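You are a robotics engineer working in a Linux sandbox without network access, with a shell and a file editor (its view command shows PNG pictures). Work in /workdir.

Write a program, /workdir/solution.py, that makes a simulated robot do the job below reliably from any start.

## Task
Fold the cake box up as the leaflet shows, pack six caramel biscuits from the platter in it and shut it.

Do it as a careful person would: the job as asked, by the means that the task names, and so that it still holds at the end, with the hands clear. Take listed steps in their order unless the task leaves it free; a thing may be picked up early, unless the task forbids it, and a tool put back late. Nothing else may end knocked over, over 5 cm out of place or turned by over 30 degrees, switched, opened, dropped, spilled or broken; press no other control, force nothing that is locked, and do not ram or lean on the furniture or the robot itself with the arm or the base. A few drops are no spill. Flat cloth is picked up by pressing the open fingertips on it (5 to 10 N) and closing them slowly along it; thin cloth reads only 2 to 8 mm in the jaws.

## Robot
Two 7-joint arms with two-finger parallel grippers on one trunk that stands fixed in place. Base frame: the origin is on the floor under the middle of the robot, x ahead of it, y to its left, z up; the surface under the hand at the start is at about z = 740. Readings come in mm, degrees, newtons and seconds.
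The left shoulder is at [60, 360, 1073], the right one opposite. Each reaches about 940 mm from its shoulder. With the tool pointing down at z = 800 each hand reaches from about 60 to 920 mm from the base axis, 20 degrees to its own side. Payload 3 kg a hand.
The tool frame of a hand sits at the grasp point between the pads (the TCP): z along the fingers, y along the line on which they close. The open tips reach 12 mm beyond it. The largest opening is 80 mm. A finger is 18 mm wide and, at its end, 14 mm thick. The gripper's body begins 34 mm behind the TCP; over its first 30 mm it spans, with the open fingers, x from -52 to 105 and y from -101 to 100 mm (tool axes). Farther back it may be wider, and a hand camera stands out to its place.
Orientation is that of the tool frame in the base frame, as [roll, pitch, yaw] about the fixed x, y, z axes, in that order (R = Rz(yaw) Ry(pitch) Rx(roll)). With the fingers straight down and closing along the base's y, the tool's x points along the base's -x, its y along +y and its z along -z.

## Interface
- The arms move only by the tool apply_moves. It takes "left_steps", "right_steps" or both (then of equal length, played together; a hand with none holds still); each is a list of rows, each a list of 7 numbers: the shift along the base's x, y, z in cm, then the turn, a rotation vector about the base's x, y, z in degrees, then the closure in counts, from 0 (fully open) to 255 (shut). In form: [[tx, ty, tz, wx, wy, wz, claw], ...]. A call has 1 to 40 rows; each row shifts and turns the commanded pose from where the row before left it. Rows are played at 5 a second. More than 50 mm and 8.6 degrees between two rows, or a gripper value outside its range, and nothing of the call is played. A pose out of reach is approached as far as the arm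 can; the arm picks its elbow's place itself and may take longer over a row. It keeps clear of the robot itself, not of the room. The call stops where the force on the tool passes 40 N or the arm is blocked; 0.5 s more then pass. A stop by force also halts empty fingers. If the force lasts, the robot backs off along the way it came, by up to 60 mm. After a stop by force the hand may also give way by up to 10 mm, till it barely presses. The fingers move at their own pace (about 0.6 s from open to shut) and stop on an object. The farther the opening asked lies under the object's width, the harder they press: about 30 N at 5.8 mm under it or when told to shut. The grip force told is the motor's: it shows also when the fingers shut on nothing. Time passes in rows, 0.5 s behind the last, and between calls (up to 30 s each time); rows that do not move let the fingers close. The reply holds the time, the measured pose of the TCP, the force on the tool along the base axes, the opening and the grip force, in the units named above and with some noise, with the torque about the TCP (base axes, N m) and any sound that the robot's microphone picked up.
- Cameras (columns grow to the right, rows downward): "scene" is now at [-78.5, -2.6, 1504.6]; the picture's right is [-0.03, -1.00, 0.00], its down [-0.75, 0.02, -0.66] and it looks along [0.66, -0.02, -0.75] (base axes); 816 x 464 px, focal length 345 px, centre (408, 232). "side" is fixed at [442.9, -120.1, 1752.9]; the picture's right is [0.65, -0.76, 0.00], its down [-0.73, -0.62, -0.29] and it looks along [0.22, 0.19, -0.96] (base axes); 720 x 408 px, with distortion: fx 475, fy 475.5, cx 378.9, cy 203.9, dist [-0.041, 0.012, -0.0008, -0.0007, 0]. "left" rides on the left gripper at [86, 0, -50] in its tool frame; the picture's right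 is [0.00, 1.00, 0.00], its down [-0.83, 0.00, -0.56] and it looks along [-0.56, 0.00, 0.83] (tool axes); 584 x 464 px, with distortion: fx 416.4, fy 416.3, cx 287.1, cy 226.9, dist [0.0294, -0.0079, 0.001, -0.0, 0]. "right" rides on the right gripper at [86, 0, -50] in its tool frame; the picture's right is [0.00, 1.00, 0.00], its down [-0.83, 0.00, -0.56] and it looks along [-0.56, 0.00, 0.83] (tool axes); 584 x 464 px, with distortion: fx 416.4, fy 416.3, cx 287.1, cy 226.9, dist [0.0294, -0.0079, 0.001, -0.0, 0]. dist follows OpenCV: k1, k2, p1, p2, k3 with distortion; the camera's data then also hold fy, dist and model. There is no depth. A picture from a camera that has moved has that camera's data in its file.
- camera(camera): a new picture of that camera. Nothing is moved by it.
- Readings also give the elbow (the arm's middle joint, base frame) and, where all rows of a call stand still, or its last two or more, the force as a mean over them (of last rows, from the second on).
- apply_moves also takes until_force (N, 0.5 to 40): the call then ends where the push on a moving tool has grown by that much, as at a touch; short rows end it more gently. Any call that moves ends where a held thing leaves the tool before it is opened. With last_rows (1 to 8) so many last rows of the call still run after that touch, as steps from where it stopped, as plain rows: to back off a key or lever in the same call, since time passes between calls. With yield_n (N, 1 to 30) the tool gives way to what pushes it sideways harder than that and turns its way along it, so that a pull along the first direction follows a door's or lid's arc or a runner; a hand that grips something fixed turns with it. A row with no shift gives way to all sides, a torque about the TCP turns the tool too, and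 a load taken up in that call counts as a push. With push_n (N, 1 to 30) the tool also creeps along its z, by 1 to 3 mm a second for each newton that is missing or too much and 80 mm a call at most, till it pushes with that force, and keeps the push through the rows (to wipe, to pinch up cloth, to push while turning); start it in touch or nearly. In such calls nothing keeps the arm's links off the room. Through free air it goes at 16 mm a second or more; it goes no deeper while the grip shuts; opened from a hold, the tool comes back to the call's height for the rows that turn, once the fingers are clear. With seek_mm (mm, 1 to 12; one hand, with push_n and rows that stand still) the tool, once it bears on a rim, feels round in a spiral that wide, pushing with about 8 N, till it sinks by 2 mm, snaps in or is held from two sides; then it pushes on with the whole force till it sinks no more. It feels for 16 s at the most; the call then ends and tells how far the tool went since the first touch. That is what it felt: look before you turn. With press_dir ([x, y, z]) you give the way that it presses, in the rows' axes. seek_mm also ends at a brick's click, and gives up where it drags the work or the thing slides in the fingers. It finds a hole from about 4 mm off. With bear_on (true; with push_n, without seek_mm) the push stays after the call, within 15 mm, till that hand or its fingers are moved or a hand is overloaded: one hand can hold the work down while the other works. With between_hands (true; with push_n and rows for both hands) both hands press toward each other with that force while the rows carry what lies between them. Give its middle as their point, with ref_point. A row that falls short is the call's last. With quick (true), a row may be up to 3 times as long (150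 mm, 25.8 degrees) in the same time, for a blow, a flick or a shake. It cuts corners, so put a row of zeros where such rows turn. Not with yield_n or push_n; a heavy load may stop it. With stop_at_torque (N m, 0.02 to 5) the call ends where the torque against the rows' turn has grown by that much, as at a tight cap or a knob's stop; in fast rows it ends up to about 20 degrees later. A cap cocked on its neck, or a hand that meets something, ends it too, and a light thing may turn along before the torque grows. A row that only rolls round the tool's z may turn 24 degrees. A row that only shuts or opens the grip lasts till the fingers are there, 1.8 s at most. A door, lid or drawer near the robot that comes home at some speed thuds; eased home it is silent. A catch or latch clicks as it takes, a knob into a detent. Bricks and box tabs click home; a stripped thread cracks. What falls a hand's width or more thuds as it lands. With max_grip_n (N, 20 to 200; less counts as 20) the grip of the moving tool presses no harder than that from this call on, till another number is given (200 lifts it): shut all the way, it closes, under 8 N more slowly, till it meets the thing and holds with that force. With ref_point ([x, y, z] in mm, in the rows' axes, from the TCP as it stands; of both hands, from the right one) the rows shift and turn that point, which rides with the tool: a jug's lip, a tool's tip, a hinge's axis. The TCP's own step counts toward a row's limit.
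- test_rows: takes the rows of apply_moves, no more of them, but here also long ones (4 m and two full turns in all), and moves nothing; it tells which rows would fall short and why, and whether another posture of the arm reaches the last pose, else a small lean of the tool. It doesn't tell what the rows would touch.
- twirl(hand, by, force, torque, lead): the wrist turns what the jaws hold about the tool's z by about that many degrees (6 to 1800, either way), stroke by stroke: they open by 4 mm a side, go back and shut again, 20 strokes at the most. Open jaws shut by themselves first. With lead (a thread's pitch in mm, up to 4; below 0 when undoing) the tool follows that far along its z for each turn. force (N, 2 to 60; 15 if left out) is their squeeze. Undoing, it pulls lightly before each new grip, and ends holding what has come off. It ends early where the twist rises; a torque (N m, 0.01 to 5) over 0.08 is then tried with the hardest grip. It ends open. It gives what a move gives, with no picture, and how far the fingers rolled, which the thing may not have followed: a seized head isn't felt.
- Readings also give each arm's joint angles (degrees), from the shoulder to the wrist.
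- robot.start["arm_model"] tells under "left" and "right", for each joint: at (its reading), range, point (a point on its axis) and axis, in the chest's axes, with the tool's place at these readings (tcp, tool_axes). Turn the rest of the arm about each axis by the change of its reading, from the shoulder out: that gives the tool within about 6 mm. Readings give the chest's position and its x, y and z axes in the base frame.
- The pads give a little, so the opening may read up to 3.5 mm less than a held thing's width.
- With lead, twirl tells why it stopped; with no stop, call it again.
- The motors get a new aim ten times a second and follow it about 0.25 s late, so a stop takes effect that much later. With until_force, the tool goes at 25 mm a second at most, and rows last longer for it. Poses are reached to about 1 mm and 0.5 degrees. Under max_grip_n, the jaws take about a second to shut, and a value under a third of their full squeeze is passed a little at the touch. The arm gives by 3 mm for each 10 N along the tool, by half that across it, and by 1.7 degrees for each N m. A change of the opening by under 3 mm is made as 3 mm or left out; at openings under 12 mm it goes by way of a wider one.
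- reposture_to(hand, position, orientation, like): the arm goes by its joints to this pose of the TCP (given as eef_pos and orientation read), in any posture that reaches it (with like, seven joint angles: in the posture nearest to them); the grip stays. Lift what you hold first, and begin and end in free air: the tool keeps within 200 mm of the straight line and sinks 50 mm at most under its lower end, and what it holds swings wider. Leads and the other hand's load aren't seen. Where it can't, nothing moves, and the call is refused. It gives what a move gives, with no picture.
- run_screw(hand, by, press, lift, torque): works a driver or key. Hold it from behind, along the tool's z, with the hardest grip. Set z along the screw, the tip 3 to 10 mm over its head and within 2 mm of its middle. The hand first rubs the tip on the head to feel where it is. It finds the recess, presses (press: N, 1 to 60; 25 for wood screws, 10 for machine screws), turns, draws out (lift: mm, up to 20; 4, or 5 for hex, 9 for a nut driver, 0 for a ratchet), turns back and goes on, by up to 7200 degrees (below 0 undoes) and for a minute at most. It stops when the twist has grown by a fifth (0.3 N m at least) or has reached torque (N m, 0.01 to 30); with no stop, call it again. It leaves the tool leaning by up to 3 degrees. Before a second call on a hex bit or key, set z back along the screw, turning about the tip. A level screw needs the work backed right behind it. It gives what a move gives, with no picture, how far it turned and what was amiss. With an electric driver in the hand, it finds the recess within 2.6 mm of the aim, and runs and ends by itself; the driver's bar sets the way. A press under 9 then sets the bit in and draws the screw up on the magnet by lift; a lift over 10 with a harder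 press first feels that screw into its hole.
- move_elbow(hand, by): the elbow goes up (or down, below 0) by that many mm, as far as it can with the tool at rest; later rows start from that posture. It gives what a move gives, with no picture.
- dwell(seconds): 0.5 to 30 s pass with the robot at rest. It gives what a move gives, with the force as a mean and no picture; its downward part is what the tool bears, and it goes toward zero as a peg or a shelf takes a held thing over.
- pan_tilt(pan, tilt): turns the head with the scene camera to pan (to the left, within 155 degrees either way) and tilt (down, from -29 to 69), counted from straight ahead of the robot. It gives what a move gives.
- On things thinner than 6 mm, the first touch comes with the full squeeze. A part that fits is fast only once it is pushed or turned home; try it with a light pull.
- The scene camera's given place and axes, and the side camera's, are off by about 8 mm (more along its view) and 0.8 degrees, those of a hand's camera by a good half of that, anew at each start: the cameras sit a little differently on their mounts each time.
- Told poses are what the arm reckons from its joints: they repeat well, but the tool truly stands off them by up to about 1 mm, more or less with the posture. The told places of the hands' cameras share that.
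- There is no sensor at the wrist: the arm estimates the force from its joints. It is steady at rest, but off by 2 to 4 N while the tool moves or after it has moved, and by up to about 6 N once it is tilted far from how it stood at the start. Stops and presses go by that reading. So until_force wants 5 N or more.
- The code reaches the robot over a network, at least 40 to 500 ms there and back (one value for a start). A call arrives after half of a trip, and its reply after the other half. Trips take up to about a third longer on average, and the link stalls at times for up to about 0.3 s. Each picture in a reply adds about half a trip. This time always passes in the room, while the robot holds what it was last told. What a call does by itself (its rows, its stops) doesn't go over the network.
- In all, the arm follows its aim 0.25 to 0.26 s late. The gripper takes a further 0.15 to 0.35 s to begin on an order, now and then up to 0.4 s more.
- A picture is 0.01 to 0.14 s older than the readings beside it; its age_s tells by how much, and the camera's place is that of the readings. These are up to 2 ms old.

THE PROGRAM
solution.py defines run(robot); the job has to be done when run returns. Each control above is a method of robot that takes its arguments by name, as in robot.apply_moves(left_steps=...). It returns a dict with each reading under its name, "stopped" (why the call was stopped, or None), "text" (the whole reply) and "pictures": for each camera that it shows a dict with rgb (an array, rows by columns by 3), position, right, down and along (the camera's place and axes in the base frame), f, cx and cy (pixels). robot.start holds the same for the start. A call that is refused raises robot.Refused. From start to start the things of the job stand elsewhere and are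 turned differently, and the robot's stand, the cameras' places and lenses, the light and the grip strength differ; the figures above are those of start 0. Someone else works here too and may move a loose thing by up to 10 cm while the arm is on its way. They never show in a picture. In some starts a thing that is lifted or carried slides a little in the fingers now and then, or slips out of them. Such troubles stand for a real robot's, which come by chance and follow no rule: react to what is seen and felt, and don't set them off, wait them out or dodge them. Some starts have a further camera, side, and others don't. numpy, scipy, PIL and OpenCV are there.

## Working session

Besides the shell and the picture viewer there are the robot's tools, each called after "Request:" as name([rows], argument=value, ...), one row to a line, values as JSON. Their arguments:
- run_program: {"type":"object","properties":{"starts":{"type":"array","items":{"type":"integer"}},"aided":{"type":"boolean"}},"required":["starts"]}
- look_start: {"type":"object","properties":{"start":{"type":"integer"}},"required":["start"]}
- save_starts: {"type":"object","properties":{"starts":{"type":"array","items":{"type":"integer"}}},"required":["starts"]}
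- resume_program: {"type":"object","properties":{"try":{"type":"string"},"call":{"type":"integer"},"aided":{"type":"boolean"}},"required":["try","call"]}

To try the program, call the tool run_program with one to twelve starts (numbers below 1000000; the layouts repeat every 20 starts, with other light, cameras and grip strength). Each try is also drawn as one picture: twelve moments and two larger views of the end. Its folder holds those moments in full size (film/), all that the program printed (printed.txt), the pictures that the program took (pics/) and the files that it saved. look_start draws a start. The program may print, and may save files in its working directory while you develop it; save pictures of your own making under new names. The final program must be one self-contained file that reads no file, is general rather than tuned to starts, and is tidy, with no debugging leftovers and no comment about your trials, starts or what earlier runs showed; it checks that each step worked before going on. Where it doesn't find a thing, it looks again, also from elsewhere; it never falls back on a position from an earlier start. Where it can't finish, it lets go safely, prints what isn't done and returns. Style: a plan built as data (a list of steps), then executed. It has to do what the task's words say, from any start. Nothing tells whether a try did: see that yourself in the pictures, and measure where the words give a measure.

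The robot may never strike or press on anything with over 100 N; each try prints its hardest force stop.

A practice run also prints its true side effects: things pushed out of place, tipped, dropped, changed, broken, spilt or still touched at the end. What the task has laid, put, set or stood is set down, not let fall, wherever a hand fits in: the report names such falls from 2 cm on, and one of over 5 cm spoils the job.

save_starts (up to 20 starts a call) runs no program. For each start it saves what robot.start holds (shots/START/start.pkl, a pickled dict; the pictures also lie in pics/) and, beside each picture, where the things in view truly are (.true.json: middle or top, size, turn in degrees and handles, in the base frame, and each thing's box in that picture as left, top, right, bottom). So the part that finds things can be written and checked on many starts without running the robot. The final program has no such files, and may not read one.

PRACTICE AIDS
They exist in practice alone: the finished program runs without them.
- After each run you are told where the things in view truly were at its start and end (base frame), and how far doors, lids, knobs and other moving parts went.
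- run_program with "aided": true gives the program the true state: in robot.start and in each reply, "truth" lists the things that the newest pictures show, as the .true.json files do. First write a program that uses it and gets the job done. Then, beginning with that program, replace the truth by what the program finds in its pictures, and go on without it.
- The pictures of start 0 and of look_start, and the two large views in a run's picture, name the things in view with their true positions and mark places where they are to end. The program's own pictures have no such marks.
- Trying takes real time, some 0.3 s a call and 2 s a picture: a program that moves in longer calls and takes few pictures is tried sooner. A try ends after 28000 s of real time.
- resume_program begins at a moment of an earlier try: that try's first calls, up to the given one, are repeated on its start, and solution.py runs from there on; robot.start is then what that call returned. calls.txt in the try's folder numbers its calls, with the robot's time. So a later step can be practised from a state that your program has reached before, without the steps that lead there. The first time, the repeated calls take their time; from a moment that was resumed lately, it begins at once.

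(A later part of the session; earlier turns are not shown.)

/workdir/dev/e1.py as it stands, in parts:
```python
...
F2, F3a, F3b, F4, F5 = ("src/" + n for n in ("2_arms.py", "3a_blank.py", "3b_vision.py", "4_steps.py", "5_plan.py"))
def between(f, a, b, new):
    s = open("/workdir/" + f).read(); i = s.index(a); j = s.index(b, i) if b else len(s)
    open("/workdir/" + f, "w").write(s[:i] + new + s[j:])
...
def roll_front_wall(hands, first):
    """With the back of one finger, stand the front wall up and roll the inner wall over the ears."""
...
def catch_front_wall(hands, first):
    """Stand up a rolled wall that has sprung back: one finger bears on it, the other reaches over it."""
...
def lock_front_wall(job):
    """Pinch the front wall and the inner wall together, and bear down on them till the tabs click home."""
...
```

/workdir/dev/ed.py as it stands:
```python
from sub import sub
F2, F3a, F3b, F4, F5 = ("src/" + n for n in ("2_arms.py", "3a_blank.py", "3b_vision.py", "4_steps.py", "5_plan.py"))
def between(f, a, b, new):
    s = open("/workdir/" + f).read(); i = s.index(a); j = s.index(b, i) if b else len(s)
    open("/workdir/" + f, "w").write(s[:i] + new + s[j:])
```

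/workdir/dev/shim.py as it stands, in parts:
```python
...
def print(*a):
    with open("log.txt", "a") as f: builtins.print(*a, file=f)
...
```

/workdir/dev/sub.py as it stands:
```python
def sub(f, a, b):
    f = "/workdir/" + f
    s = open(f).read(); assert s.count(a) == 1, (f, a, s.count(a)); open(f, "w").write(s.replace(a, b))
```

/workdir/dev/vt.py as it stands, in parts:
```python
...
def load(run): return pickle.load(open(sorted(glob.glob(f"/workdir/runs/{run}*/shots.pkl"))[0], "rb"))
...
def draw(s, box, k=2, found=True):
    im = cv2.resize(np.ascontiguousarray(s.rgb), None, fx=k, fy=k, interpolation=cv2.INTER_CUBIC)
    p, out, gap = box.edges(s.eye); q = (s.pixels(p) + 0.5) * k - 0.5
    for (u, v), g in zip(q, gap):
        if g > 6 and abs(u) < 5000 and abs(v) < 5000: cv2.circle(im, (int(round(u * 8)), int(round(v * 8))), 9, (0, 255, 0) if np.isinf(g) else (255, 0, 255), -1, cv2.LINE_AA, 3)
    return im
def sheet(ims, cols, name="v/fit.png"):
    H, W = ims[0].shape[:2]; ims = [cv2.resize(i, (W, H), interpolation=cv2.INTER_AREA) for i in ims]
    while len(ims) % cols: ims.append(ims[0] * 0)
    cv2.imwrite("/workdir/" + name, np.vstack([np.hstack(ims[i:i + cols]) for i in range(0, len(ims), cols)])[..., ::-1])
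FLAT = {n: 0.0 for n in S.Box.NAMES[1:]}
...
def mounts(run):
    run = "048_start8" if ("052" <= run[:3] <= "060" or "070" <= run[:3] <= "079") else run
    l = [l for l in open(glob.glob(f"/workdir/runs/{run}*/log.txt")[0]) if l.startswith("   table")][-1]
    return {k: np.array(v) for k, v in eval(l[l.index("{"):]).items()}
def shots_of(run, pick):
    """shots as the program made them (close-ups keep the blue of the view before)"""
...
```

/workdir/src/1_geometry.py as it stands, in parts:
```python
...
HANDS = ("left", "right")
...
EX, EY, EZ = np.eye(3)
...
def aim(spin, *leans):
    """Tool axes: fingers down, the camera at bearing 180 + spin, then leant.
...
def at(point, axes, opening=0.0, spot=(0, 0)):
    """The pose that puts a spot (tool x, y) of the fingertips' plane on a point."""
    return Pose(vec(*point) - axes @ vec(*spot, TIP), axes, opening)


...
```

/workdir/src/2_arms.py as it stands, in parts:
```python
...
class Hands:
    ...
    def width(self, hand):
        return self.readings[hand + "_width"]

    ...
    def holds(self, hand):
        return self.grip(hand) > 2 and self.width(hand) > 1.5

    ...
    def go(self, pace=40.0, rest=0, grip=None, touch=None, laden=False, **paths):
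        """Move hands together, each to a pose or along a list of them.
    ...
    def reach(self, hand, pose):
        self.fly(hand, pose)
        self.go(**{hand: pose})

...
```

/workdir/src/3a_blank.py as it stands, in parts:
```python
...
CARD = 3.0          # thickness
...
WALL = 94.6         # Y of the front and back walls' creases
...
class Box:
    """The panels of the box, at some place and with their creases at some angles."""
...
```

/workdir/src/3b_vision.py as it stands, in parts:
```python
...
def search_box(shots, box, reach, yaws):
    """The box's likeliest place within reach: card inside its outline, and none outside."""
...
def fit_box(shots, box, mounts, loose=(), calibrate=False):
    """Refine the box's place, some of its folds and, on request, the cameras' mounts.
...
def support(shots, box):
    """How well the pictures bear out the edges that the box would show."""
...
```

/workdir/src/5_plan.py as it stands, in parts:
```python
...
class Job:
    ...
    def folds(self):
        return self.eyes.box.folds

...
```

Request:
resume_program(try="074_start136", call=353, aided=true)

```text
start 136: the program ran to its end; ended at 1204 s after 178 calls; force stops 2, the hardest at 46 N; side effects: cake box front is still touched; cake box right side is still touched; cake box roll is still touched; cake box inner is still touched; picture: runs/082_start136/film.png
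truly, at the start (base frame, mm): cake box middle [558.0, 196.0, 741.0], turned 19.0 degrees; caramel biscuit middle [629.0, -134.0, 758.0], turned 167.0 degrees; cake box inside top [557.0, 198.0, 743.0], turned 19.0 degrees; caramel biscuit middle [555.0, -54.0, 758.0], turned -73.0 degrees; caramel biscuit middle [707.0, -139.0, 758.0], turned 87.0 degrees; caramel biscuit middle [551.0, -130.0, 758.0], turned -113.0 degrees; caramel biscuit middle [633.0, -58.0, 758.0], turned -153.0 degrees; caramel biscuit middle [711.0, -63.0, 758.0], turned 127.0 degrees; cake box right side middle [665.0, 234.0, 741.0], turned to 0.0 degrees (shut 90.0, open 0.0); cake box right back ear middle [626.0, 346.0, 741.0], turned to 0.0 degrees (shut 90.0, open 0.0); cake box back wall middle [518.0, 309.0, 741.0], turned to -0.0 degrees (shut 90.0, open 0.0); cake box right front ear middle [705.0, 120.0, 741.0], turned to -0.0 degrees (shut 90.0, open 0.0); cake box front wall middle [597.0, 83.0, 741.0], turned to -0.0 degrees (shut 90.0, open 0.0); cake box wall top middle [606.0, 57.0, 741.0], turned to -0.0 degrees (shut 90.0, open 0.0); cake box left side middle [450.0, 158.0, 741.0], turned to 0.0 degrees (shut 90.0, open 0.0); cake box inner wall middle [615.0, 31.0, 741.0], turned to 0.0 degrees (shut 90.0, open 0.0)
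truly, at the end (base frame, mm): cake box middle [464.0, 243.0, 742.0], turned -1.0 degrees; caramel biscuit middle [629.0, -134.0, 758.0], turned 167.0 degrees; cake box inside top [464.0, 244.0, 743.0], turned -1.0 degrees; caramel biscuit middle [555.0, -54.0, 758.0], turned -73.0 degrees; caramel biscuit middle [707.0, -139.0, 758.0], turned 87.0 degrees; caramel biscuit middle [551.0, -130.0, 758.0], turned -113.0 degrees; caramel biscuit middle [633.0, -58.0, 758.0], turned -153.0 degrees; caramel biscuit middle [711.0, -63.0, 758.0], turned 127.0 degrees; cake box front wall middle [461.0, 137.0, 764.0], turned to 64.0 degrees (shut 90.0, open 0.0); cake box inner wall middle [462.0, 149.0, 792.0], turned to 106.0 degrees (shut 90.0, open 0.0); cake box wall top middle [461.0, 126.0, 789.0], turned to 9.2 degrees (shut 90.0, open 0.0); cake box right back ear middle [528.0, 334.0, 766.0], turned to 86.2 degrees (shut 90.0, open 0.0); cake box left front ear middle [400.0, 151.0, 768.0], turned to 86.4 degrees (shut 90.0, open 0.0); cake box right side middle [553.0, 241.0, 766.0], turned to 90.0 degrees (shut 90.0, open 0.0); cake box right front ear middle [522.0, 149.0, 766.0], turned to 88.8 degrees (shut 90.0, open 0.0); cake box back wall middle [467.0, 362.0, 742.0], turned to 1.2 degrees (shut 90.0, open 0.0)
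truly, parts that move: cake box right side turns from 90 (shut) to 0 (open) degrees: 0 at the start, 0 to 90.8 on the way, 90 at the end; cake box right back ear turns from 90 (shut) to 0 (open) degrees: 0 at the start, 0 to 86.4 on the way, 86.2 at the end; cake box back wall turns from 90 (shut) to 0 (open) degrees: -0 at the start, -0 to 1.6 on the way, 1.2 at the end; cake box right front ear turns from 90 (shut) to 0 (open) degrees: -0 at the start, -0 to 90 on the way, 88.8 at the end; cake box front wall turns from 90 (shut) to 0 (open) degrees: -0 at the start, -0 to 90.5 on the way, 64 at the end; cake box wall top turns from 90 (shut) to 0 (open) degrees: -0 at the start, -20.1 to 97.3 on the way, 9.2 at the end; cake box left side turns from 90 (shut) to 0 (open) degrees: 0 at the start, 0 to 89.9 on the way, 83.6 at the end; cake box inner wall turns from 90 (shut) to 0 (open) degrees: 0 at the start, 0 to 117.6 on the way, 106 at the end
```

```bash
cd /workdir; dev/LL
```

```text
/workdir/runs/082_start136
== lock the front wall (real 2 s)
 [-83.1 54.2] F[1. 1. 4.] w35.7 g0 #2 FW90.5 iw11.8 wt77.0
 [-83.7 10.3] F[-1. 3. 3.] w35.8 g1 #3 FW90.3 iw57.1 wt97.3
lock the front wall: TEST
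 [849] apply R[-11. -85. 101.] F[ 1. 0. -2.] w35.6 ['right hand out of reach, approached as far as the arm can: row 7 (row 7: the arm would meet the other arm; sho']
while backing off: the right hand fell short by 52 mm
 survey [878] #4 [461. 239.6 -0.3] err[-1. 1. 0.] 0.94 FW51 wt50/54 iw56/28 nbe88/89 fbe89 
 survey [907] #7 [464.3 238.2 -0.5] err[-1. 0. 0.] 0.94 FW51 wt48/54 iw55/28 nbe88/89 fbe89 
 [-109.5 49.4] F[ 2. 1. -1.] w71.5 g0 #10 FW51.1 iw28.5 wt53.4
 [-85.3 50.6] F[ -2. -12. 2.] w52.6 g33 #11 FW62.2 iw52.2 wt35.7
 [934] apply R[ -9. -83. 34.] F[-0. -2. 1.] w47.7 ['stopped in row 10 (right hand): the force on the tool passed its limit at 45 N (the readings are from after th']
 [-83.5 34.4] F[-0. -2. 1.] w47.7 g31 #12 FW68.5 iw89.5 wt32.0
lock the front wall: a move was stopped: stopped in row 10 (right hand): the force on the tool passed its limit at 45 N (the readings are from after the stop); the comman
 [942] apply R[ -9. -83. 34.] F[ 0. -1. -0.] w47.7 ['stopped in row 3 (right hand): the force on the tool changed by as much as was asked; the commanded pose now l']
 [-83.1 34.4] F[ 0. -1. -0.] w47.7 g30 #13 FW68.5 iw90.9 wt30.6
while backing off: a move was stopped: stopped in row 3 (right hand): the force on the tool changed by as much as was asked; the commanded pose now lies on the row's line
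 [-83.1 34.4] F[-0. -1. -1.] w57.7 g0 #14 FW56.1 iw52.8 wt42.4
 survey [970] #15 [465. 249.1 -1.4] err[-1. 0. 0.] 0.95 FW52 wt50/42 iw57/53 nbe88 fbe89 
 survey [999] #18 [464.2 238.2 -0.7] err[-1. 0. -1.] 0.96 FW51 wt48/43 iw55/53 nbe88 fbe89 
lock the front wall: the box has been moved
 survey [1026] #21 [464.2 237.9 -0.7] err[-1. 0. -1.] 0.97 FW52 wt48/43 iw54 nbe88 fbe89 
lock the front wall: the box has been moved
 survey [1052] #24 [464.3 238.1 -0.7] err[-1. 0. -1.] 0.96 FW51 wt47/43 iw54 nbe88 fbe89 
lock the front wall: the box has been moved
 survey [1078] #27 [464.4 238.2 -0.7] err[-1. 0. -1.] 0.96 FW51 wt47/43 iw53 nbe88 fbe89 
 [-108.4 49.6] F[1. 2. 1.] w71.7 g0 #30 FW51.2 iw52.6 wt42.6
 [-85. 51.5] F[ -4. -11. 0.] w45.9 g30 #31 FW67.4 iw117.6 wt-20.1
 [1105] apply R[ -8. -80. 40.] F[-0. -2. 0.] w44.4 ['stopped in row 10 (right hand): the force on the tool passed its limit at 46 N (the readings are from after th']
 [-79.8 39.8] F[-0. -2. 0.] w44.4 g32 #32 FW79.3 iw114.6 wt6.9
lock the front wall: a move was stopped: stopped in row 10 (right hand): the force on the tool passed its limit at 46 N (the readings are from after the stop); the comman
 [1113] apply R[ -8. -79. 40.] F[-0. -0. -0.] w44.2 ['stopped in row 3 (right hand): the force on the tool changed by as much as was asked; the commanded pose now l']
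 [-79.5 39.6] F[-0. -0. -0.] w44.2 g32 #33 FW78.4 iw114.6 wt7.7
while backing off: a move was stopped: stopped in row 3 (right hand): the force on the tool changed by as much as was asked; the commanded pose now lies on the row's line
 [-79.5 39.6] F[-0. -0. -0.] w54.3 g0 #34 FW56.9 iw70.9 wt7.9
 survey [1142] #35 [464.5 255.6 -1.6] err[-2. 0. -1.] 0.93 FW51 wt50/8 iw56/66/90 nbe88 fbe89 
 survey [1170] #38 [464. 239.3 -1.1] err[-1. 0. 0.] 0.92 FW50 wt46/8 iw54/66/90 nbe88 fbe89 
 [-109.9 47.8] F[-0. 1. -2.] w72.0 g0 #41 FW50.8 iw66.2 wt7.9
 [-82.3 50.7] F[-2. -3. 2.] w36.4 g3 #42 FW85.3 iw47.5 wt-10.3
 [1197] apply R[-11. -83. 33.] F[-1. -0. -0.] w35.8 ['stopped in row 5 (right hand): the held thing left the tool; the commanded pose is now the measured one']
 [-83. 32.8] F[-1. -0. -0.] w35.8 g1 #43 FW79.5 iw72.3 wt13.3
 [-85.1 10.7] F[-2. -1. 4.] w35.7 g0 #44 FW73.1 iw81.3 wt25.7
 [-91.8 8.7] F[-1. -3. 2.] w25.1 g32 #45 FW64.0 iw106.0 wt9.2
lock the front wall: TEST
Traceback (most recent call last):
 File "solution.py", line 1611, in run
 job.carry_out(step)
 ~~~~~~~~~~~~~^^^^^^
 File "solution.py", line 1544, in carry_out
 LABEL[0] = step.label; print("==", step.label, f"(real {time.time() - T0:.0f} s)"); _carry_out(self, step)
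 ~~~~~~~~~~^^^^^^^^^^^^
 File "solution.py", line 1475, in carry_out
 raise Trouble(f"{TRIES} tries to {step.label} failed")
<run_path>.Trouble: 7 tries to lock the front wall failed
```

```bash
cd /workdir; cat dev/vt.py; python3 - <<'EOF'
import pickle
S=pickle.load(open('/workdir/runs/082_start136/shots.pkl','rb'))
print([(i,s[1]) for i,s in enumerate(S)][15:31])
EOF
```

```text
"""offline vision helpers"""
import sys, pickle, glob, time, numpy as np, cv2
sys.path.insert(0, "/workdir")
src = "".join(open(f).read() for f in sorted(glob.glob("/workdir/src/*.py")))
import types
S = types.ModuleType("S"); exec(compile(src, "S", "exec"), S.__dict__)
np.set_printoptions(precision=2, suppress=True, linewidth=200)
NAMES = {"left side": "near side", "right side": "far side", "left front ear": "near front ear", "right front ear": "far front ear",
         "left back ear": "near back ear", "right back ear": "far back ear", "front wall": "front wall", "wall top": "wall top", "inner wall": "inner wall",
         "back wall": "back wall", "lid": "lid", "lid flap": "tuck flap", "left lid wing": "near wing", "right lid wing": "far wing"}
def load(run): return pickle.load(open(sorted(glob.glob(f"/workdir/runs/{run}*/shots.pkl"))[0], "rb"))
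def shot(rec):
    tag, cam, pic, truth, r = rec
    s = S.Shot(pic, cam, r[cam + "_width"] if cam in S.HANDS else None); s.rgb = pic["rgb"]; s.tag = tag; return s
def truth(recs):
    place, folds, T = None, {}, {}
    for rec in recs:
        for t in rec[3] or []:
            n = t["name"].replace("cake box ", ""); T[n] = t
            if n in NAMES and "now" in t: folds[NAMES[n]] = t["now"]
            if n == "cake box": place = [*t["centre"][:2], t["yaw"]]
    if place is None: return None, folds
    # sharpen the place from the flat parts' centres and pivots
    A, B = [[0, 0]], [place[:2]]
    flat = lambda n: abs(folds.get(n, 9)) < 0.6
    for n, k, p, need in (("front wall", "pivot", (0, -94.6), []), ("back wall", "pivot", (0, 94.6), []), ("left side", "pivot", (-89.4, 0), []), ("right side", "pivot", (89.4, 0), []),
                          ("lid", "pivot", (0, 144.1), ["back wall"]), ("lid flap", "pivot", (0, 321.5), ["lid"]), ("wall top", "pivot", (0, -143.4), ["front wall"]), ("inner wall", "pivot", (0, -150.4), ["front wall"])):
        if n in T and k in T[n] and all(flat(m) for m in need) and T[n][k][2] < 744: A.append(p); B.append(T[n][k][:2])
    A, B = np.array(A, float), np.array(B, float)
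    if len(A) > 2:
        a, b = A - A.mean(0), B - B.mean(0); yaw = np.arctan2((a[:, 0] * b[:, 1] - a[:, 1] * b[:, 0]).sum(), (a * b).sum())
        R = np.array([[np.cos(yaw), -np.sin(yaw)], [np.sin(yaw), np.cos(yaw)]]); place = [*(B.mean(0) - R @ A.mean(0)), np.degrees(yaw)]
    return S.Place(*place), folds
def draw(s, box, k=2, found=True):
    im = cv2.resize(np.ascontiguousarray(s.rgb), None, fx=k, fy=k, interpolation=cv2.INTER_CUBIC)
    p, out, gap = box.edges(s.eye); q = (s.pixels(p) + 0.5) * k - 0.5
    for (u, v), g in zip(q, gap):
        if g > 6 and abs(u) < 5000 and abs(v) < 5000: cv2.circle(im, (int(round(u * 8)), int(round(v * 8))), 9, (0, 255, 0) if np.isinf(g) else (255, 0, 255), -1, cv2.LINE_AA, 3)
    return im
def sheet(ims, cols, name="v/fit.png"):
    H, W = ims[0].shape[:2]; ims = [cv2.resize(i, (W, H), interpolation=cv2.INTER_AREA) for i in ims]
    while len(ims) % cols: ims.append(ims[0] * 0)
    cv2.imwrite("/workdir/" + name, np.vstack([np.hstack(ims[i:i + cols]) for i in range(0, len(ims), cols)])[..., ::-1])
FLAT = {n: 0.0 for n in S.Box.NAMES[1:]}
import re
def mounts(run):
    run = "048_start8" if ("052" <= run[:3] <= "060" or "070" <= run[:3] <= "079") else run
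    l = [l for l in open(glob.glob(f"/workdir/runs/{run}*/log.txt")[0]) if l.startswith("   table")][-1]
    return {k: np.array(v) for k, v in eval(l[l.index("{"):]).items()}
def shots_of(run, pick):
    """shots as the program made them (close-ups keep the blue of the view before)"""
    R, M, blues, out = load(run), mounts(run), {}, []
    for i, rec in enumerate(R):
        close = rec[1] != "scene" and rec[4][rec[1] + "_eef_pos"][2] < 930
        if close or pick(i, rec, False):
            if close and not pick(i, rec, True): continue
            if close:
                j = max(k for k in range(i) if R[k][1] == rec[1] and R[k][4][rec[1] + "_eef_pos"][2] >= 930)
                blue = shot(R[j]).blue
            s = S.Shot(rec[2], rec[1], rec[4][rec[1] + "_width"] if rec[1] != "scene" else None, blue if close else None)
            s.rgb, s.rec, s.i = rec[2]["rgb"], rec, i; s.mount(M[rec[1]]); out.append(s)
    return out
def biscuits(s): return [(np.array(t["centre"]), min(t["tilt"], 180 - t["tilt"])) for t in s.rec[3] if "biscuit" in t["name"] and t["centre"][2] > 0]
[(15, 'left'), (16, 'right'), (17, 'left'), (18, 'left'), (19, 'right'), (20, 'left'), (21, 'left'), (22, 'right'), (23, 'left'), (24, 'left'), (25, 'right'), (26, 'left'), (27, 'left'), (28, 'right'), (29, 'left'), (30, 'scene')]
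```

```bash
cd /workdir; sed -i 's/ or "070" <= run\[:3\] <= "079") else run/ or "070" <= run[:3] <= "073") else "074_start136" if run.endswith("start136") else run/' dev/vt.py; cat > dev/t20.py <<'EOF'
from vt import *
sh = shots_of("082_start136", lambda i, rec, close: close and i in (20, 23, 26, 29))
F = dict(FLAT); F.update({"near side": 84, "far side": 84, "near front ear": 87, "far front ear": 86, "near back ear": 88, "far back ear": 89, "front wall": 51, "wall top": 48, "inner wall": 55})
M = mounts("082_start136"); ims = []
for s in sh:
    box = S.Box((464.2, 238.1, -0.7), F)
    other = S.fit_box([s], S.search_box([s], box, 120, S.SMALL_TURNS), M)
    print(s.i, other[0].place, other[1], S.support([s], other[0]), S.support([s], box), S.fit_box([s], box, M)[1])
    if s.i == 20: ims += [draw(s, box, 1), draw(s, other[0], 1)]
sheet(ims, 2)
EOF
cd dev; python3 t20.py
```

```text
20 Place(x=np.float64(466.9308706965725), y=np.float64(228.09995248514912), yaw=np.float64(-0.8469604459427471)) 0.7131147540983607 40.729355 -45.118774 0.7131147540983607
23 Place(x=np.float64(466.8533842829381), y=np.float64(227.4752059718843), yaw=np.float64(-0.8768643172870175)) 0.725925925925926 31.965511 -44.749336 0.725925925925926
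26 Place(x=np.float64(466.7850283400352), y=np.float64(227.60079661580215), yaw=np.float64(-0.8137523696430865)) 0.704 41.821457 -36.18513 0.704
29 Place(x=np.float64(467.0091982882264), y=np.float64(227.45721891477515), yaw=np.float64(-0.8756083388259792)) 0.7153284671532847 28.760382 -39.901142 0.7153284671532847
```

View /workdir/v/fit.png

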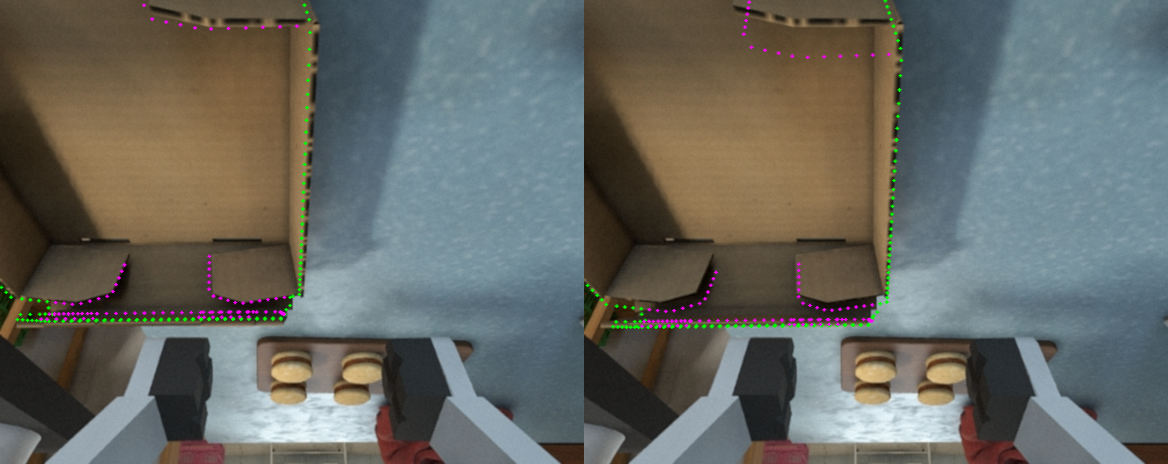

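```bash
cd /workdir/dev; cp ed.py e1.py; cat >> e1.py <<'EOF'
between(F4, "def catch_front_wall(hands, first):", "def lock_front_wall(job):", '''def catch_front_wall(hands):
    """Stand up a rolled wall that has sprung back: one finger bears on it while the other rides over it."""
    outside, upright = (at((-10, y, 31), aim(0, -35 * EY), opening, (0, -opening / 2))
                        for y, opening in ((-172, 52), (-WALL - CARD / 2, 40)))
    hands.reach("right", outside)
    hands.go(pace=8, rest=2, right=upright)


''')
sub(F4, '''    (catch_front_wall if job.folds["wall top"] > 20 else roll_front_wall)(hands, job.folds["front wall"] - 5)
''', '''    if job.folds["wall top"] < 20:
        roll_front_wall(hands, job.folds["front wall"] - 5)
    else:
        catch_front_wall(hands)
''')
sub(F3b, ".max() > 8\n", ".max() > 14\n")
EOF
python3 e1.py; cd ..; dev/X 136 "0, 0, 0"
```

```text
(no output)
```

Request:
resume_program(try="074_start136", call=353, aided=true)

```text
start 136: the program ran to its end; ended at 1119 s after 131 calls; force stops 0; side effects: none; picture: runs/083_start136/film.png
truly, at the start (base frame, mm): cake box middle [558.0, 196.0, 741.0], turned 19.0 degrees; caramel biscuit middle [629.0, -134.0, 758.0], turned 167.0 degrees; cake box inside top [557.0, 198.0, 743.0], turned 19.0 degrees; caramel biscuit middle [555.0, -54.0, 758.0], turned -73.0 degrees; caramel biscuit middle [707.0, -139.0, 758.0], turned 87.0 degrees; caramel biscuit middle [551.0, -130.0, 758.0], turned -113.0 degrees; caramel biscuit middle [633.0, -58.0, 758.0], turned -153.0 degrees; caramel biscuit middle [711.0, -63.0, 758.0], turned 127.0 degrees; cake box right side middle [665.0, 234.0, 741.0], turned to 0.0 degrees (shut 90.0, open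 0.0); cake box right back ear middle [626.0, 346.0, 741.0], turned to 0.0 degrees (shut 90.0, open 0.0); cake box back wall middle [518.0, 309.0, 741.0], turned to -0.0 degrees (shut 90.0, open 0.0); cake box right front ear middle [705.0, 120.0, 741.0], turned to -0.0 degrees (shut 90.0, open 0.0); cake box front wall middle [597.0, 83.0, 741.0], turned to -0.0 degrees (shut 90.0, open 0.0); cake box wall top middle [606.0, 57.0, 741.0], turned to -0.0 degrees (shut 90.0, open 0.0); cake box left side middle [450.0, 158.0, 741.0], turned to 0.0 degrees (shut 90.0, open 0.0); cake box inner wall middle [615.0, 31.0, 741.0], turned to 0.0 degrees (shut 90.0, open 0.0)
truly, at the end (base frame, mm): cake box middle [465.0, -437.0, 742.0], turned 1.0 degrees; caramel biscuit middle [629.0, -134.0, 758.0], turned 167.0 degrees; cake box inside top [465.0, -435.0, 744.0], turned 1.0 degrees; caramel biscuit middle [556.0, -47.0, 758.0], turned -80.0 degrees; caramel biscuit middle [707.0, -139.0, 758.0], turned 87.0 degrees; caramel biscuit middle [551.0, -130.0, 758.0], turned -113.0 degrees; caramel biscuit middle [633.0, -58.0, 758.0], turned -153.0 degrees; caramel biscuit middle [711.0, -63.0, 758.0], turned 127.0 degrees; cake box inner wall middle [467.0, -542.0, 791.0], turned to 49.7 degrees (shut 90.0, open 0.0); cake box left side middle [373.0, -440.0, 767.0], turned to 83.5 degrees (shut 90.0, open 0.0); cake box wall top middle [467.0, -564.0, 777.0], turned to 54.8 degrees (shut 90.0, open 0.0); cake box left front ear middle [403.0, -531.0, 765.0], turned to 88.6 degrees (shut 90.0, open 0.0); cake box right front ear middle [531.0, -529.0, 766.0], turned to 87.8 degrees (shut 90.0, open 0.0); cake box left back ear middle [398.0, -347.0, 774.0], turned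 to 87.2 degrees (shut 90.0, open 0.0); cake box right side middle [558.0, -437.0, 767.0], turned to 81.4 degrees (shut 90.0, open 0.0); cake box front wall middle [467.0, -548.0, 755.0], turned to 50.0 degrees (shut 90.0, open 0.0)
truly, parts that move: cake box right side turns from 90 (shut) to 0 (open) degrees: 0 at the start, 0 to 90.2 on the way, 81.4 at the end; cake box right back ear turns from 90 (shut) to 0 (open) degrees: 0 at the start, 0 to 86.4 on the way, 85.9 at the end; cake box back wall turns from 90 (shut) to 0 (open) degrees: -0 at the start, -0 to 3.5 on the way, 3.5 at the end; cake box right front ear turns from 90 (shut) to 0 (open) degrees: -0 at the start, -0 to 92.6 on the way, 87.8 at the end; cake box front wall turns from 90 (shut) to 0 (open) degrees: -0 at the start, -0 to 90.6 on the way, 50 at the end; cake box wall top turns from 90 (shut) to 0 (open) degrees: -0 at the start, -0 to 97.5 on the way, 54.8 at the end; cake box left side turns from 90 (shut) to 0 (open) degrees: 0 at the start, 0 to 88.5 on the way, 83.5 at the end; cake box inner wall turns from 90 (shut) to 0 (open) degrees: 0 at the start, 0 to 87.7 on the way, 49.7 at the end
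```

```bash
cd /workdir; dev/LL 140
```

```text
/workdir/runs/083_start136
== lock the front wall (real 1 s)
 [-83.5 54. ] F[-0. -1. 4.] w35.6 g0 #2 FW90.6 iw11.9 wt77.1
 [-83.4 10.1] F[-1. 3. 2.] w35.8 g1 #3 FW90.5 iw56.4 wt97.5
lock the front wall: TEST
 [849] apply R[-10. -85. 102.] F[-0. 0. -2.] w35.6 ['right hand out of reach, approached as far as the arm can: row 7 (row 7: the arm would 
while backing off: the right hand fell short by 51 mm
 survey [878] #4 [460.7 238.7 -0.3] err[-1. 1. 0.] 0.93 FW51 wt50/54 iw56/28 nbe88/89 fbe89 
 survey [906] #7 [463.9 237.9 -0.6] err[-1. 1. -1.] 0.95 FW51 wt48/54 iw55/28 nbe88/89 fbe89 
 [-79.7 42.6] F[-1. -3. 0.] w40.2 g2 #10 FW87.5 iw32.4 wt63.7
 [-83.1 11.1] F[-2. 2. 4.] w35.6 g1 #11 FW88.6 iw55.8 wt96.5
 [-88.4 10.4] F[1. 4. 1.] w19.7 g15 #12 FW88.8 iw84.4 wt81.7
lock the front wall: TEST
 [-89.7 9.1] F[-1. 0. 0.] w29.3 g1 #13 FW88.1 iw76.8 wt79.1
 [958] apply R[ -6. -698. 248.] F[ 0. 3. -1.] w79.7 ['heard: thud']
 survey [972] #14 [463.9 237.9 -0.6] err[ -1. 675. -2.] 0.00 FW51 wt52 iw58 nbe88 fbe89 
lock the front wall: the box was not found
 survey [1003] #20 [463.9 237.9 -0.6] err[ -1. 675. -2.] 0.00 FW51 wt52 iw58 nbe88 fbe89 
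lock the front wall: the box was not found
 survey [1034] #26 [463.9 237.9 -0.6] err[ -1. 675. -2.] 0.00 FW51 wt52 iw58 nbe88 fbe89 
lock the front wall: the box was not found
 survey [1065] #32 [463.9 237.9 -0.6] err[ -1. 675. -2.] 0.00 FW51 wt52 iw58 nbe88 fbe89 
lock the front wall: the box was not found
 survey [1096] #38 [463.9 237.9 -0.6] err[ -1. 675. -2.] 0.00 FW51 wt52 iw58 nbe88 fbe89 
lock the front wall: the box was not found
Traceback (most recent call last):
 File "solution.py", line 1612, in run
 job.carry_out(step)
 ~~~~~~~~~~~~~^^^^^^
 File "solution.py", line 1545, in carry_out
 LABEL[0] = step.label; print("==", step.label, f"(real {time.time() - T0:.0f} s)"); _carry_out(self, step)
 ~~~~~~~~~~^^^^^^^^^^^^
 File "solution.py", line 1476, in carry_out
 raise Trouble(f"{TRIES} tries to {step.label} failed")
<run_path>.Trouble: 7 tries to lock the front wall failed
```

```bash
cd /workdir/dev; cp ed.py e1.py; cat >> e1.py <<'EOF'
sub(F2, '''        """Set down and let go what is held, draw the fingers out along themselves and lift both hands."""
        for hand in sorted(HANDS, key=self.holds):
''', '''        """Set down and let go what is held, and draw both hands out and up; last the one that steadies the tray."""
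        for hand in sorted(HANDS, key=lambda hand: self.holds(hand) and self.width(hand) < 6):
''')
EOF
python3 e1.py; cd ..; dev/X 136 "0, 0, 0"
```

```text
(no output)
```

Request:
resume_program(try="074_start136", call=353, aided=true)

```text
start 136: the program ran to its end; ended at 1062 s after 117 calls; force stops 0; side effects: none; picture: runs/084_start136/film.png
truly, at the start (base frame, mm): cake box middle [558.0, 196.0, 741.0], turned 19.0 degrees; caramel biscuit middle [629.0, -134.0, 758.0], turned 167.0 degrees; cake box inside top [557.0, 198.0, 743.0], turned 19.0 degrees; caramel biscuit middle [555.0, -54.0, 758.0], turned -73.0 degrees; caramel biscuit middle [707.0, -139.0, 758.0], turned 87.0 degrees; caramel biscuit middle [551.0, -130.0, 758.0], turned -113.0 degrees; caramel biscuit middle [633.0, -58.0, 758.0], turned -153.0 degrees; caramel biscuit middle [711.0, -63.0, 758.0], turned 127.0 degrees; cake box right side middle [665.0, 234.0, 741.0], turned to 0.0 degrees (shut 90.0, open 0.0); cake box right back ear middle [626.0, 346.0, 741.0], turned to 0.0 degrees (shut 90.0, open 0.0); cake box back wall middle [518.0, 309.0, 741.0], turned to -0.0 degrees (shut 90.0, open 0.0); cake box right front ear middle [705.0, 120.0, 741.0], turned to -0.0 degrees (shut 90.0, open 0.0); cake box front wall middle [597.0, 83.0, 741.0], turned to -0.0 degrees (shut 90.0, open 0.0); cake box wall top middle [606.0, 57.0, 741.0], turned to -0.0 degrees (shut 90.0, open 0.0); cake box left side middle [450.0, 158.0, 741.0], turned to 0.0 degrees (shut 90.0, open 0.0); cake box inner wall middle [615.0, 31.0, 741.0], turned to 0.0 degrees (shut 90.0, open 0.0)
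truly, at the end (base frame, mm): cake box middle [464.0, 237.0, 741.0], turned 0.0 degrees; caramel biscuit middle [629.0, -134.0, 758.0], turned 167.0 degrees; cake box inside top [464.0, 238.0, 743.0], turned 0.0 degrees; caramel biscuit middle [555.0, -54.0, 758.0], turned -73.0 degrees; caramel biscuit middle [707.0, -139.0, 758.0], turned 87.0 degrees; caramel biscuit middle [551.0, -130.0, 758.0], turned -113.0 degrees; caramel biscuit middle [633.0, -58.0, 758.0], turned -153.0 degrees; caramel biscuit middle [711.0, -63.0, 758.0], turned 127.0 degrees; cake box wall top middle [464.0, 145.0, 791.0], turned to 83.0 degrees (shut 90.0, open 0.0); cake box front wall middle [464.0, 142.0, 766.0], turned to 89.5 degrees (shut 90.0, open 0.0); cake box inner wall middle [464.0, 149.0, 767.0], turned to 96.1 degrees (shut 90.0, open 0.0); cake box right front ear middle [524.0, 145.0, 766.0], turned to 89.6 degrees (shut 90.0, open 0.0); cake box left front ear middle [403.0, 146.0, 767.0], turned to 89.7 degrees (shut 90.0, open 0.0); cake box lid middle [466.0, 470.0, 742.0], turned to -1.7 degrees (shut 90.0, open 0.0); cake box lid flap middle [467.0, 579.0, 742.0], turned to 0.2 degrees (shut 90.0, open 0.0); cake box left lid wing middle [362.0, 474.0, 742.0], turned to 0.1 degrees (shut 90.0, open 0.0)
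truly, parts that move: cake box right side turns from 90 (shut) to 0 (open) degrees: 0 at the start, 0 to 90.1 on the way, 90 at the end; cake box right back ear turns from 90 (shut) to 0 (open) degrees: 0 at the start, 0 to 86.4 on the way, 86.2 at the end; cake box back wall turns from 90 (shut) to 0 (open) degrees: -0 at the start, -0 to 1.4 on the way, 1.4 at the end; cake box right front ear turns from 90 (shut) to 0 (open) degrees: -0 at the start, -0 to 90.4 on the way, 89.6 at the end; cake box front wall turns from 90 (shut) to 0 (open) degrees: -0 at the start, -0 to 90.5 on the way, 89.5 at the end; cake box wall top turns from 90 (shut) to 0 (open) degrees: -0 at the start, -0 to 97.4 on the way, 83 at the end; cake box left side turns from 90 (shut) to 0 (open) degrees: 0 at the start, 0 to 83.6 on the way, 83.6 at the end; cake box inner wall turns from 90 (shut) to 0 (open) degrees: 0 at the start, 0 to 109.3 on the way, 96.1 at the end
```

```bash
cd /workdir; dev/LL 140 | tail -n +10
```

```text
 [-79.7 42.5] F[-1. -2. -0.] w40.3 g3 #10 FW87.2 iw32.9 wt64.0
 [-84.4 10.2] F[-2. 3. 3.] w35.8 g1 #11 FW88.6 iw58.1 wt96.8
 [-88.8 11. ] F[1. 5. 4.] w19.2 g16 #12 FW88.7 iw85.7 wt81.0
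lock the front wall: TEST
 [-88.6 11.6] F[0. 3. 0.] w29.3 g1 #13 FW88.3 iw81.1 wt80.0
 survey [972] #14 [461.6 239.2 -0.1] err[0. 0. 0.] 0.96 FW51 wt51/56 iw57/46 nbe88/89 fbe89 
 survey [1001] #17 [464.6 236.5 -0.5] err[0. 1. 0.] 0.97 FW51 wt50/55 iw56/46 nbe88 fbe89 
 [-80.1 42.4] F[-0. -4. -0.] w40.3 g2 #20 FW86.6 iw46.4 wt55.7
 [-85. 8.5] F[1. 1. 2.] w37.4 g1 #21 FW88.1 iw72.7 wt82.7
 [-90.8 8.4] F[ 3. -2. 2.] w9.0 g34 #22 FW90.0 iw109.3 wt70.8
 [1034] apply R[-10. -91. 7.] F[-2. 5. 16.] w13.0 ['heard: click, click']
 [-90.9 6.8] F[-2. 5. 16.] w13.0 g0 #23 FW89.4 iw96.5 wt82.6
 [-90.2 7.8] F[ 0. -1. -1.] w13.0 g0 #24 FW89.5 iw96.1 wt83.0
 [-90.5 10.9] F[-0. -1. -1.] w30.0 g0 #25 FW89.5 iw96.1 wt83.0
 survey [1060] #26 [464. 237.1 -0.6] err[ 0. 0. -1.] 0.96 FW91 wt86/83 iw93/96/90 nbe88/90 fbe89 
```

```bash
cd /workdir; sed -i 's/^BREAK = .*/BREAK = []/; s/^LOOK = .*/LOOK = False/' dev/x5.py; dev/X 136 "1.5, 2.5, 1"
```

```text
(no output)
```

Request:
resume_program(try="074_start136", call=353, aided=true)

```text
start 136: the program ran to its end; ended at 874 s after 28 calls; force stops 0; side effects: none; picture: runs/085_start136/film.png
truly, at the start (base frame, mm): cake box middle [558.0, 196.0, 741.0], turned 19.0 degrees; caramel biscuit middle [629.0, -134.0, 758.0], turned 167.0 degrees; cake box inside top [557.0, 198.0, 743.0], turned 19.0 degrees; caramel biscuit middle [555.0, -54.0, 758.0], turned -73.0 degrees; caramel biscuit middle [707.0, -139.0, 758.0], turned 87.0 degrees; caramel biscuit middle [551.0, -130.0, 758.0], turned -113.0 degrees; caramel biscuit middle [633.0, -58.0, 758.0], turned -153.0 degrees; caramel biscuit middle [711.0, -63.0, 758.0], turned 127.0 degrees; cake box right side middle [665.0, 234.0, 741.0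], turned to 0.0 degrees (shut 90.0, open 0.0); cake box right back ear middle [626.0, 346.0, 741.0], turned to 0.0 degrees (shut 90.0, open 0.0); cake box back wall middle [518.0, 309.0, 741.0], turned to -0.0 degrees (shut 90.0, open 0.0); cake box right front ear middle [705.0, 120.0, 741.0], turned to -0.0 degrees (shut 90.0, open 0.0); cake box front wall middle [597.0, 83.0, 741.0], turned to -0.0 degrees (shut 90.0, open 0.0); cake box wall top middle [606.0, 57.0, 741.0], turned to -0.0 degrees (shut 90.0, open 0.0); cake box left side middle [450.0, 158.0, 741.0], turned to 0.0 degrees (shut 90.0, open 0.0); cake box inner wall middle [615.0, 31.0, 741.0], turned to 0.0 degrees (shut 90.0, open 0.0)
truly, at the end (base frame, mm): cake box middle [466.0, 236.0, 741.0], turned 1.0 degrees; caramel biscuit middle [629.0, -134.0, 758.0], turned 167.0 degrees; cake box inside top [466.0, 237.0, 743.0], turned 1.0 degrees; caramel biscuit middle [555.0, -54.0, 758.0], turned -73.0 degrees; caramel biscuit middle [707.0, -139.0, 758.0], turned 87.0 degrees; caramel biscuit middle [551.0, -130.0, 758.0], turned -113.0 degrees; caramel biscuit middle [633.0, -58.0, 758.0], turned -153.0 degrees; caramel biscuit middle [711.0, -63.0, 758.0], turned 127.0 degrees; cake box wall top middle [467.0, 144.0, 791.0], turned to 85.2 degrees (shut 90.0, open 0.0); cake box front wall middle [467.0, 141.0, 766.0], turned to 89.4 degrees (shut 90.0, open 0.0); cake box inner wall middle [467.0, 148.0, 767.0], turned to 93.9 degrees (shut 90.0, open 0.0); cake box left front ear middle [406.0, 143.0, 767.0], turned to 89.6 degrees (shut 90.0, open 0.0); cake box right front ear middle [527.0, 145.0, 766.0], turned to 89.6 degrees (shut 90.0, open 0.0); cake box lid middle [463.0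, 469.0, 742.0], turned to -1.7 degrees (shut 90.0, open 0.0); cake box lid flap middle [462.0, 578.0, 742.0], turned to 0.2 degrees (shut 90.0, open 0.0); cake box right lid wing middle [567.0, 473.0, 743.0], turned to 1.0 degrees (shut 90.0, open 0.0)
truly, parts that move: cake box right side turns from 90 (shut) to 0 (open) degrees: 0 at the start, 0 to 90.4 on the way, 90.3 at the end; cake box right back ear turns from 90 (shut) to 0 (open) degrees: 0 at the start, 0 to 86.4 on the way, 86.3 at the end; cake box back wall turns from 90 (shut) to 0 (open) degrees: -0 at the start, -0 to 1.6 on the way, 1.4 at the end; cake box right front ear turns from 90 (shut) to 0 (open) degrees: -0 at the start, -0 to 104.4 on the way, 89.6 at the end; cake box front wall turns from 90 (shut) to 0 (open) degrees: -0 at the start, -0 to 91.1 on the way, 89.4 at the end; cake box wall top turns from 90 (shut) to 0 (open) degrees: -0 at the start, -0 to 96.4 on the way, 85.2 at the end; cake box left side turns from 90 (shut) to 0 (open) degrees: 0 at the start, 0 to 0 on the way, 0 at the end; cake box inner wall turns from 90 (shut) to 0 (open) degrees: 0 at the start, 0 to 109.1 on the way, 93.9 at the end
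```

```bash
cd /workdir; dev/LL 140; dev/X 136 "-1.5, -2.5, -1"
```

```text
/workdir/runs/085_start136
== lock the front wall (real 2 s)
 [-84.4 55.1] F[-1. -5. 6.] w35.0 g0
 [-84.2 10. ] F[1. 3. 2.] w35.8 g2
 [-92.9 9.6] F[-1. -4. 2.] w9.0 g34
 [850] apply R[-10. -93. 7.] F[-1. 4. 15.] w13.0 ['heard: click, click']
 [-93.4 6.5] F[-1. 4. 15.] w13.0 g0
 [-92.1 7.2] F[-0. -4. -2.] w13.4 g2
 [-90.8 11.4] F[-1. 0. -3.] w30.4 g0
 survey [872] #2 [465.4 236.1 0.4] err[-1. 0. -1.] 0.97 FW89 wt86 iw93/90 nbe88/90 fbe89 
```

Request:
resume_program(try="074_start136", call=353, aided=true)

```text
start 136: the program ran to its end; ended at 874 s after 28 calls; force stops 0; side effects: none; picture: runs/086_start136/film.png
truly, at the start (base frame, mm): cake box middle [558.0, 196.0, 741.0], turned 19.0 degrees; caramel biscuit middle [629.0, -134.0, 758.0], turned 167.0 degrees; cake box inside top [557.0, 198.0, 743.0], turned 19.0 degrees; caramel biscuit middle [555.0, -54.0, 758.0], turned -73.0 degrees; caramel biscuit middle [707.0, -139.0, 758.0], turned 87.0 degrees; caramel biscuit middle [551.0, -130.0, 758.0], turned -113.0 degrees; caramel biscuit middle [633.0, -58.0, 758.0], turned -153.0 degrees; caramel biscuit middle [711.0, -63.0, 758.0], turned 127.0 degrees; cake box right side middle [665.0, 234.0, 741.0], turned to 0.0 degrees (shut 90.0, open 0.0); cake box right back ear middle [626.0, 346.0, 741.0], turned to 0.0 degrees (shut 90.0, open 0.0); cake box back wall middle [518.0, 309.0, 741.0], turned to -0.0 degrees (shut 90.0, open 0.0); cake box right front ear middle [705.0, 120.0, 741.0], turned to -0.0 degrees (shut 90.0, open 0.0); cake box front wall middle [597.0, 83.0, 741.0], turned to -0.0 degrees (shut 90.0, open 0.0); cake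 box wall top middle [606.0, 57.0, 741.0], turned to -0.0 degrees (shut 90.0, open 0.0); cake box left side middle [450.0, 158.0, 741.0], turned to 0.0 degrees (shut 90.0, open 0.0); cake box inner wall middle [615.0, 31.0, 741.0], turned to 0.0 degrees (shut 90.0, open 0.0)
truly, at the end (base frame, mm): cake box middle [461.0, 239.0, 741.0], turned -1.0 degrees; caramel biscuit middle [629.0, -134.0, 758.0], turned 167.0 degrees; cake box inside top [461.0, 241.0, 743.0], turned -1.0 degrees; caramel biscuit middle [555.0, -54.0, 758.0], turned -73.0 degrees; caramel biscuit middle [707.0, -139.0, 758.0], turned 87.0 degrees; caramel biscuit middle [551.0, -130.0, 758.0], turned -113.0 degrees; caramel biscuit middle [633.0, -58.0, 758.0], turned -153.0 degrees; caramel biscuit middle [711.0, -63.0, 758.0], turned 127.0 degrees; cake box wall top middle [459.0, 148.0, 791.0], turned to 83.8 degrees (shut 90.0, open 0.0); cake box front wall middle [459.0, 144.0, 766.0], turned to 89.4 degrees (shut 90.0, open 0.0); cake box inner wall middle [459.0, 151.0, 767.0], turned to 95.3 degrees (shut 90.0, open 0.0); cake box right front ear middle [519.0, 146.0, 766.0], turned to 89.6 degrees (shut 90.0, open 0.0); cake box left front ear middle [398.0, 149.0, 767.0], turned to 89.6 degrees (shut 90.0, open 0.0); cake box lid middle [468.0, 472.0, 742.0], turned to -1.7 degrees (shut 90.0, open 0.0); cake box lid flap middle [470.0, 582.0, 742.0], turned to 0.2 degrees (shut 90.0, open 0.0); cake box left lid wing middle [363.0, 478.0, 742.0], turned to 0.1 degrees (shut 90.0, open 0.0)
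truly, parts that move: cake box right side turns from 90 (shut) to 0 (open) degrees: 0 at the start, 0 to 90 on the way, 89.8 at the end; cake box right back ear turns from 90 (shut) to 0 (open) degrees: 0 at the start, 0 to 86.4 on the way, 86.3 at the end; cake box back wall turns from 90 (shut) to 0 (open) degrees: -0 at the start, -0 to 1.4 on the way, 1.4 at the end; cake box right front ear turns from 90 (shut) to 0 (open) degrees: -0 at the start, -0 to 89.7 on the way, 89.6 at the end; cake box front wall turns from 90 (shut) to 0 (open) degrees: -0 at the start, -0 to 90.1 on the way, 89.4 at the end; cake box wall top turns from 90 (shut) to 0 (open) degrees: -0 at the start, -0 to 97.4 on the way, 83.8 at the end; cake box left side turns from 90 (shut) to 0 (open) degrees: 0 at the start, 0 to 83.3 on the way, 83.2 at the end; cake box inner wall turns from 90 (shut) to 0 (open) degrees: 0 at the start, 0 to 108.1 on the way, 95.3 at the end
```

```bash
cd /workdir; dev/LL 140
```

```text
/workdir/runs/086_start136
== lock the front wall (real 2 s)
 [-82.9 54.9] F[2. 0. 4.] w35.7 g1
 [-82.7 12.2] F[1. 3. 6.] w36.0 g2
 [-88.9 13.9] F[-0. 0. 8.] w9.0 g34
 [850] apply R[-10. -91. 7.] F[-1. 8. 16.] w13.9 ['heard: click, click']
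 [-91.2 6.5] F[-1. 8. 16.] w13.9 g3
 [-90.2 8.6] F[ 0. 1. -2.] w13.2 g0
 [-90.2 12.3] F[-1. -0. -3.] w30.2 g0
 survey [872] #2 [460.9 239.7 -1.8] err[ 0. 1. -1.] 0.96 FW90 wt86/84 iw93/95/90 nbe88/90 fbe89 
```

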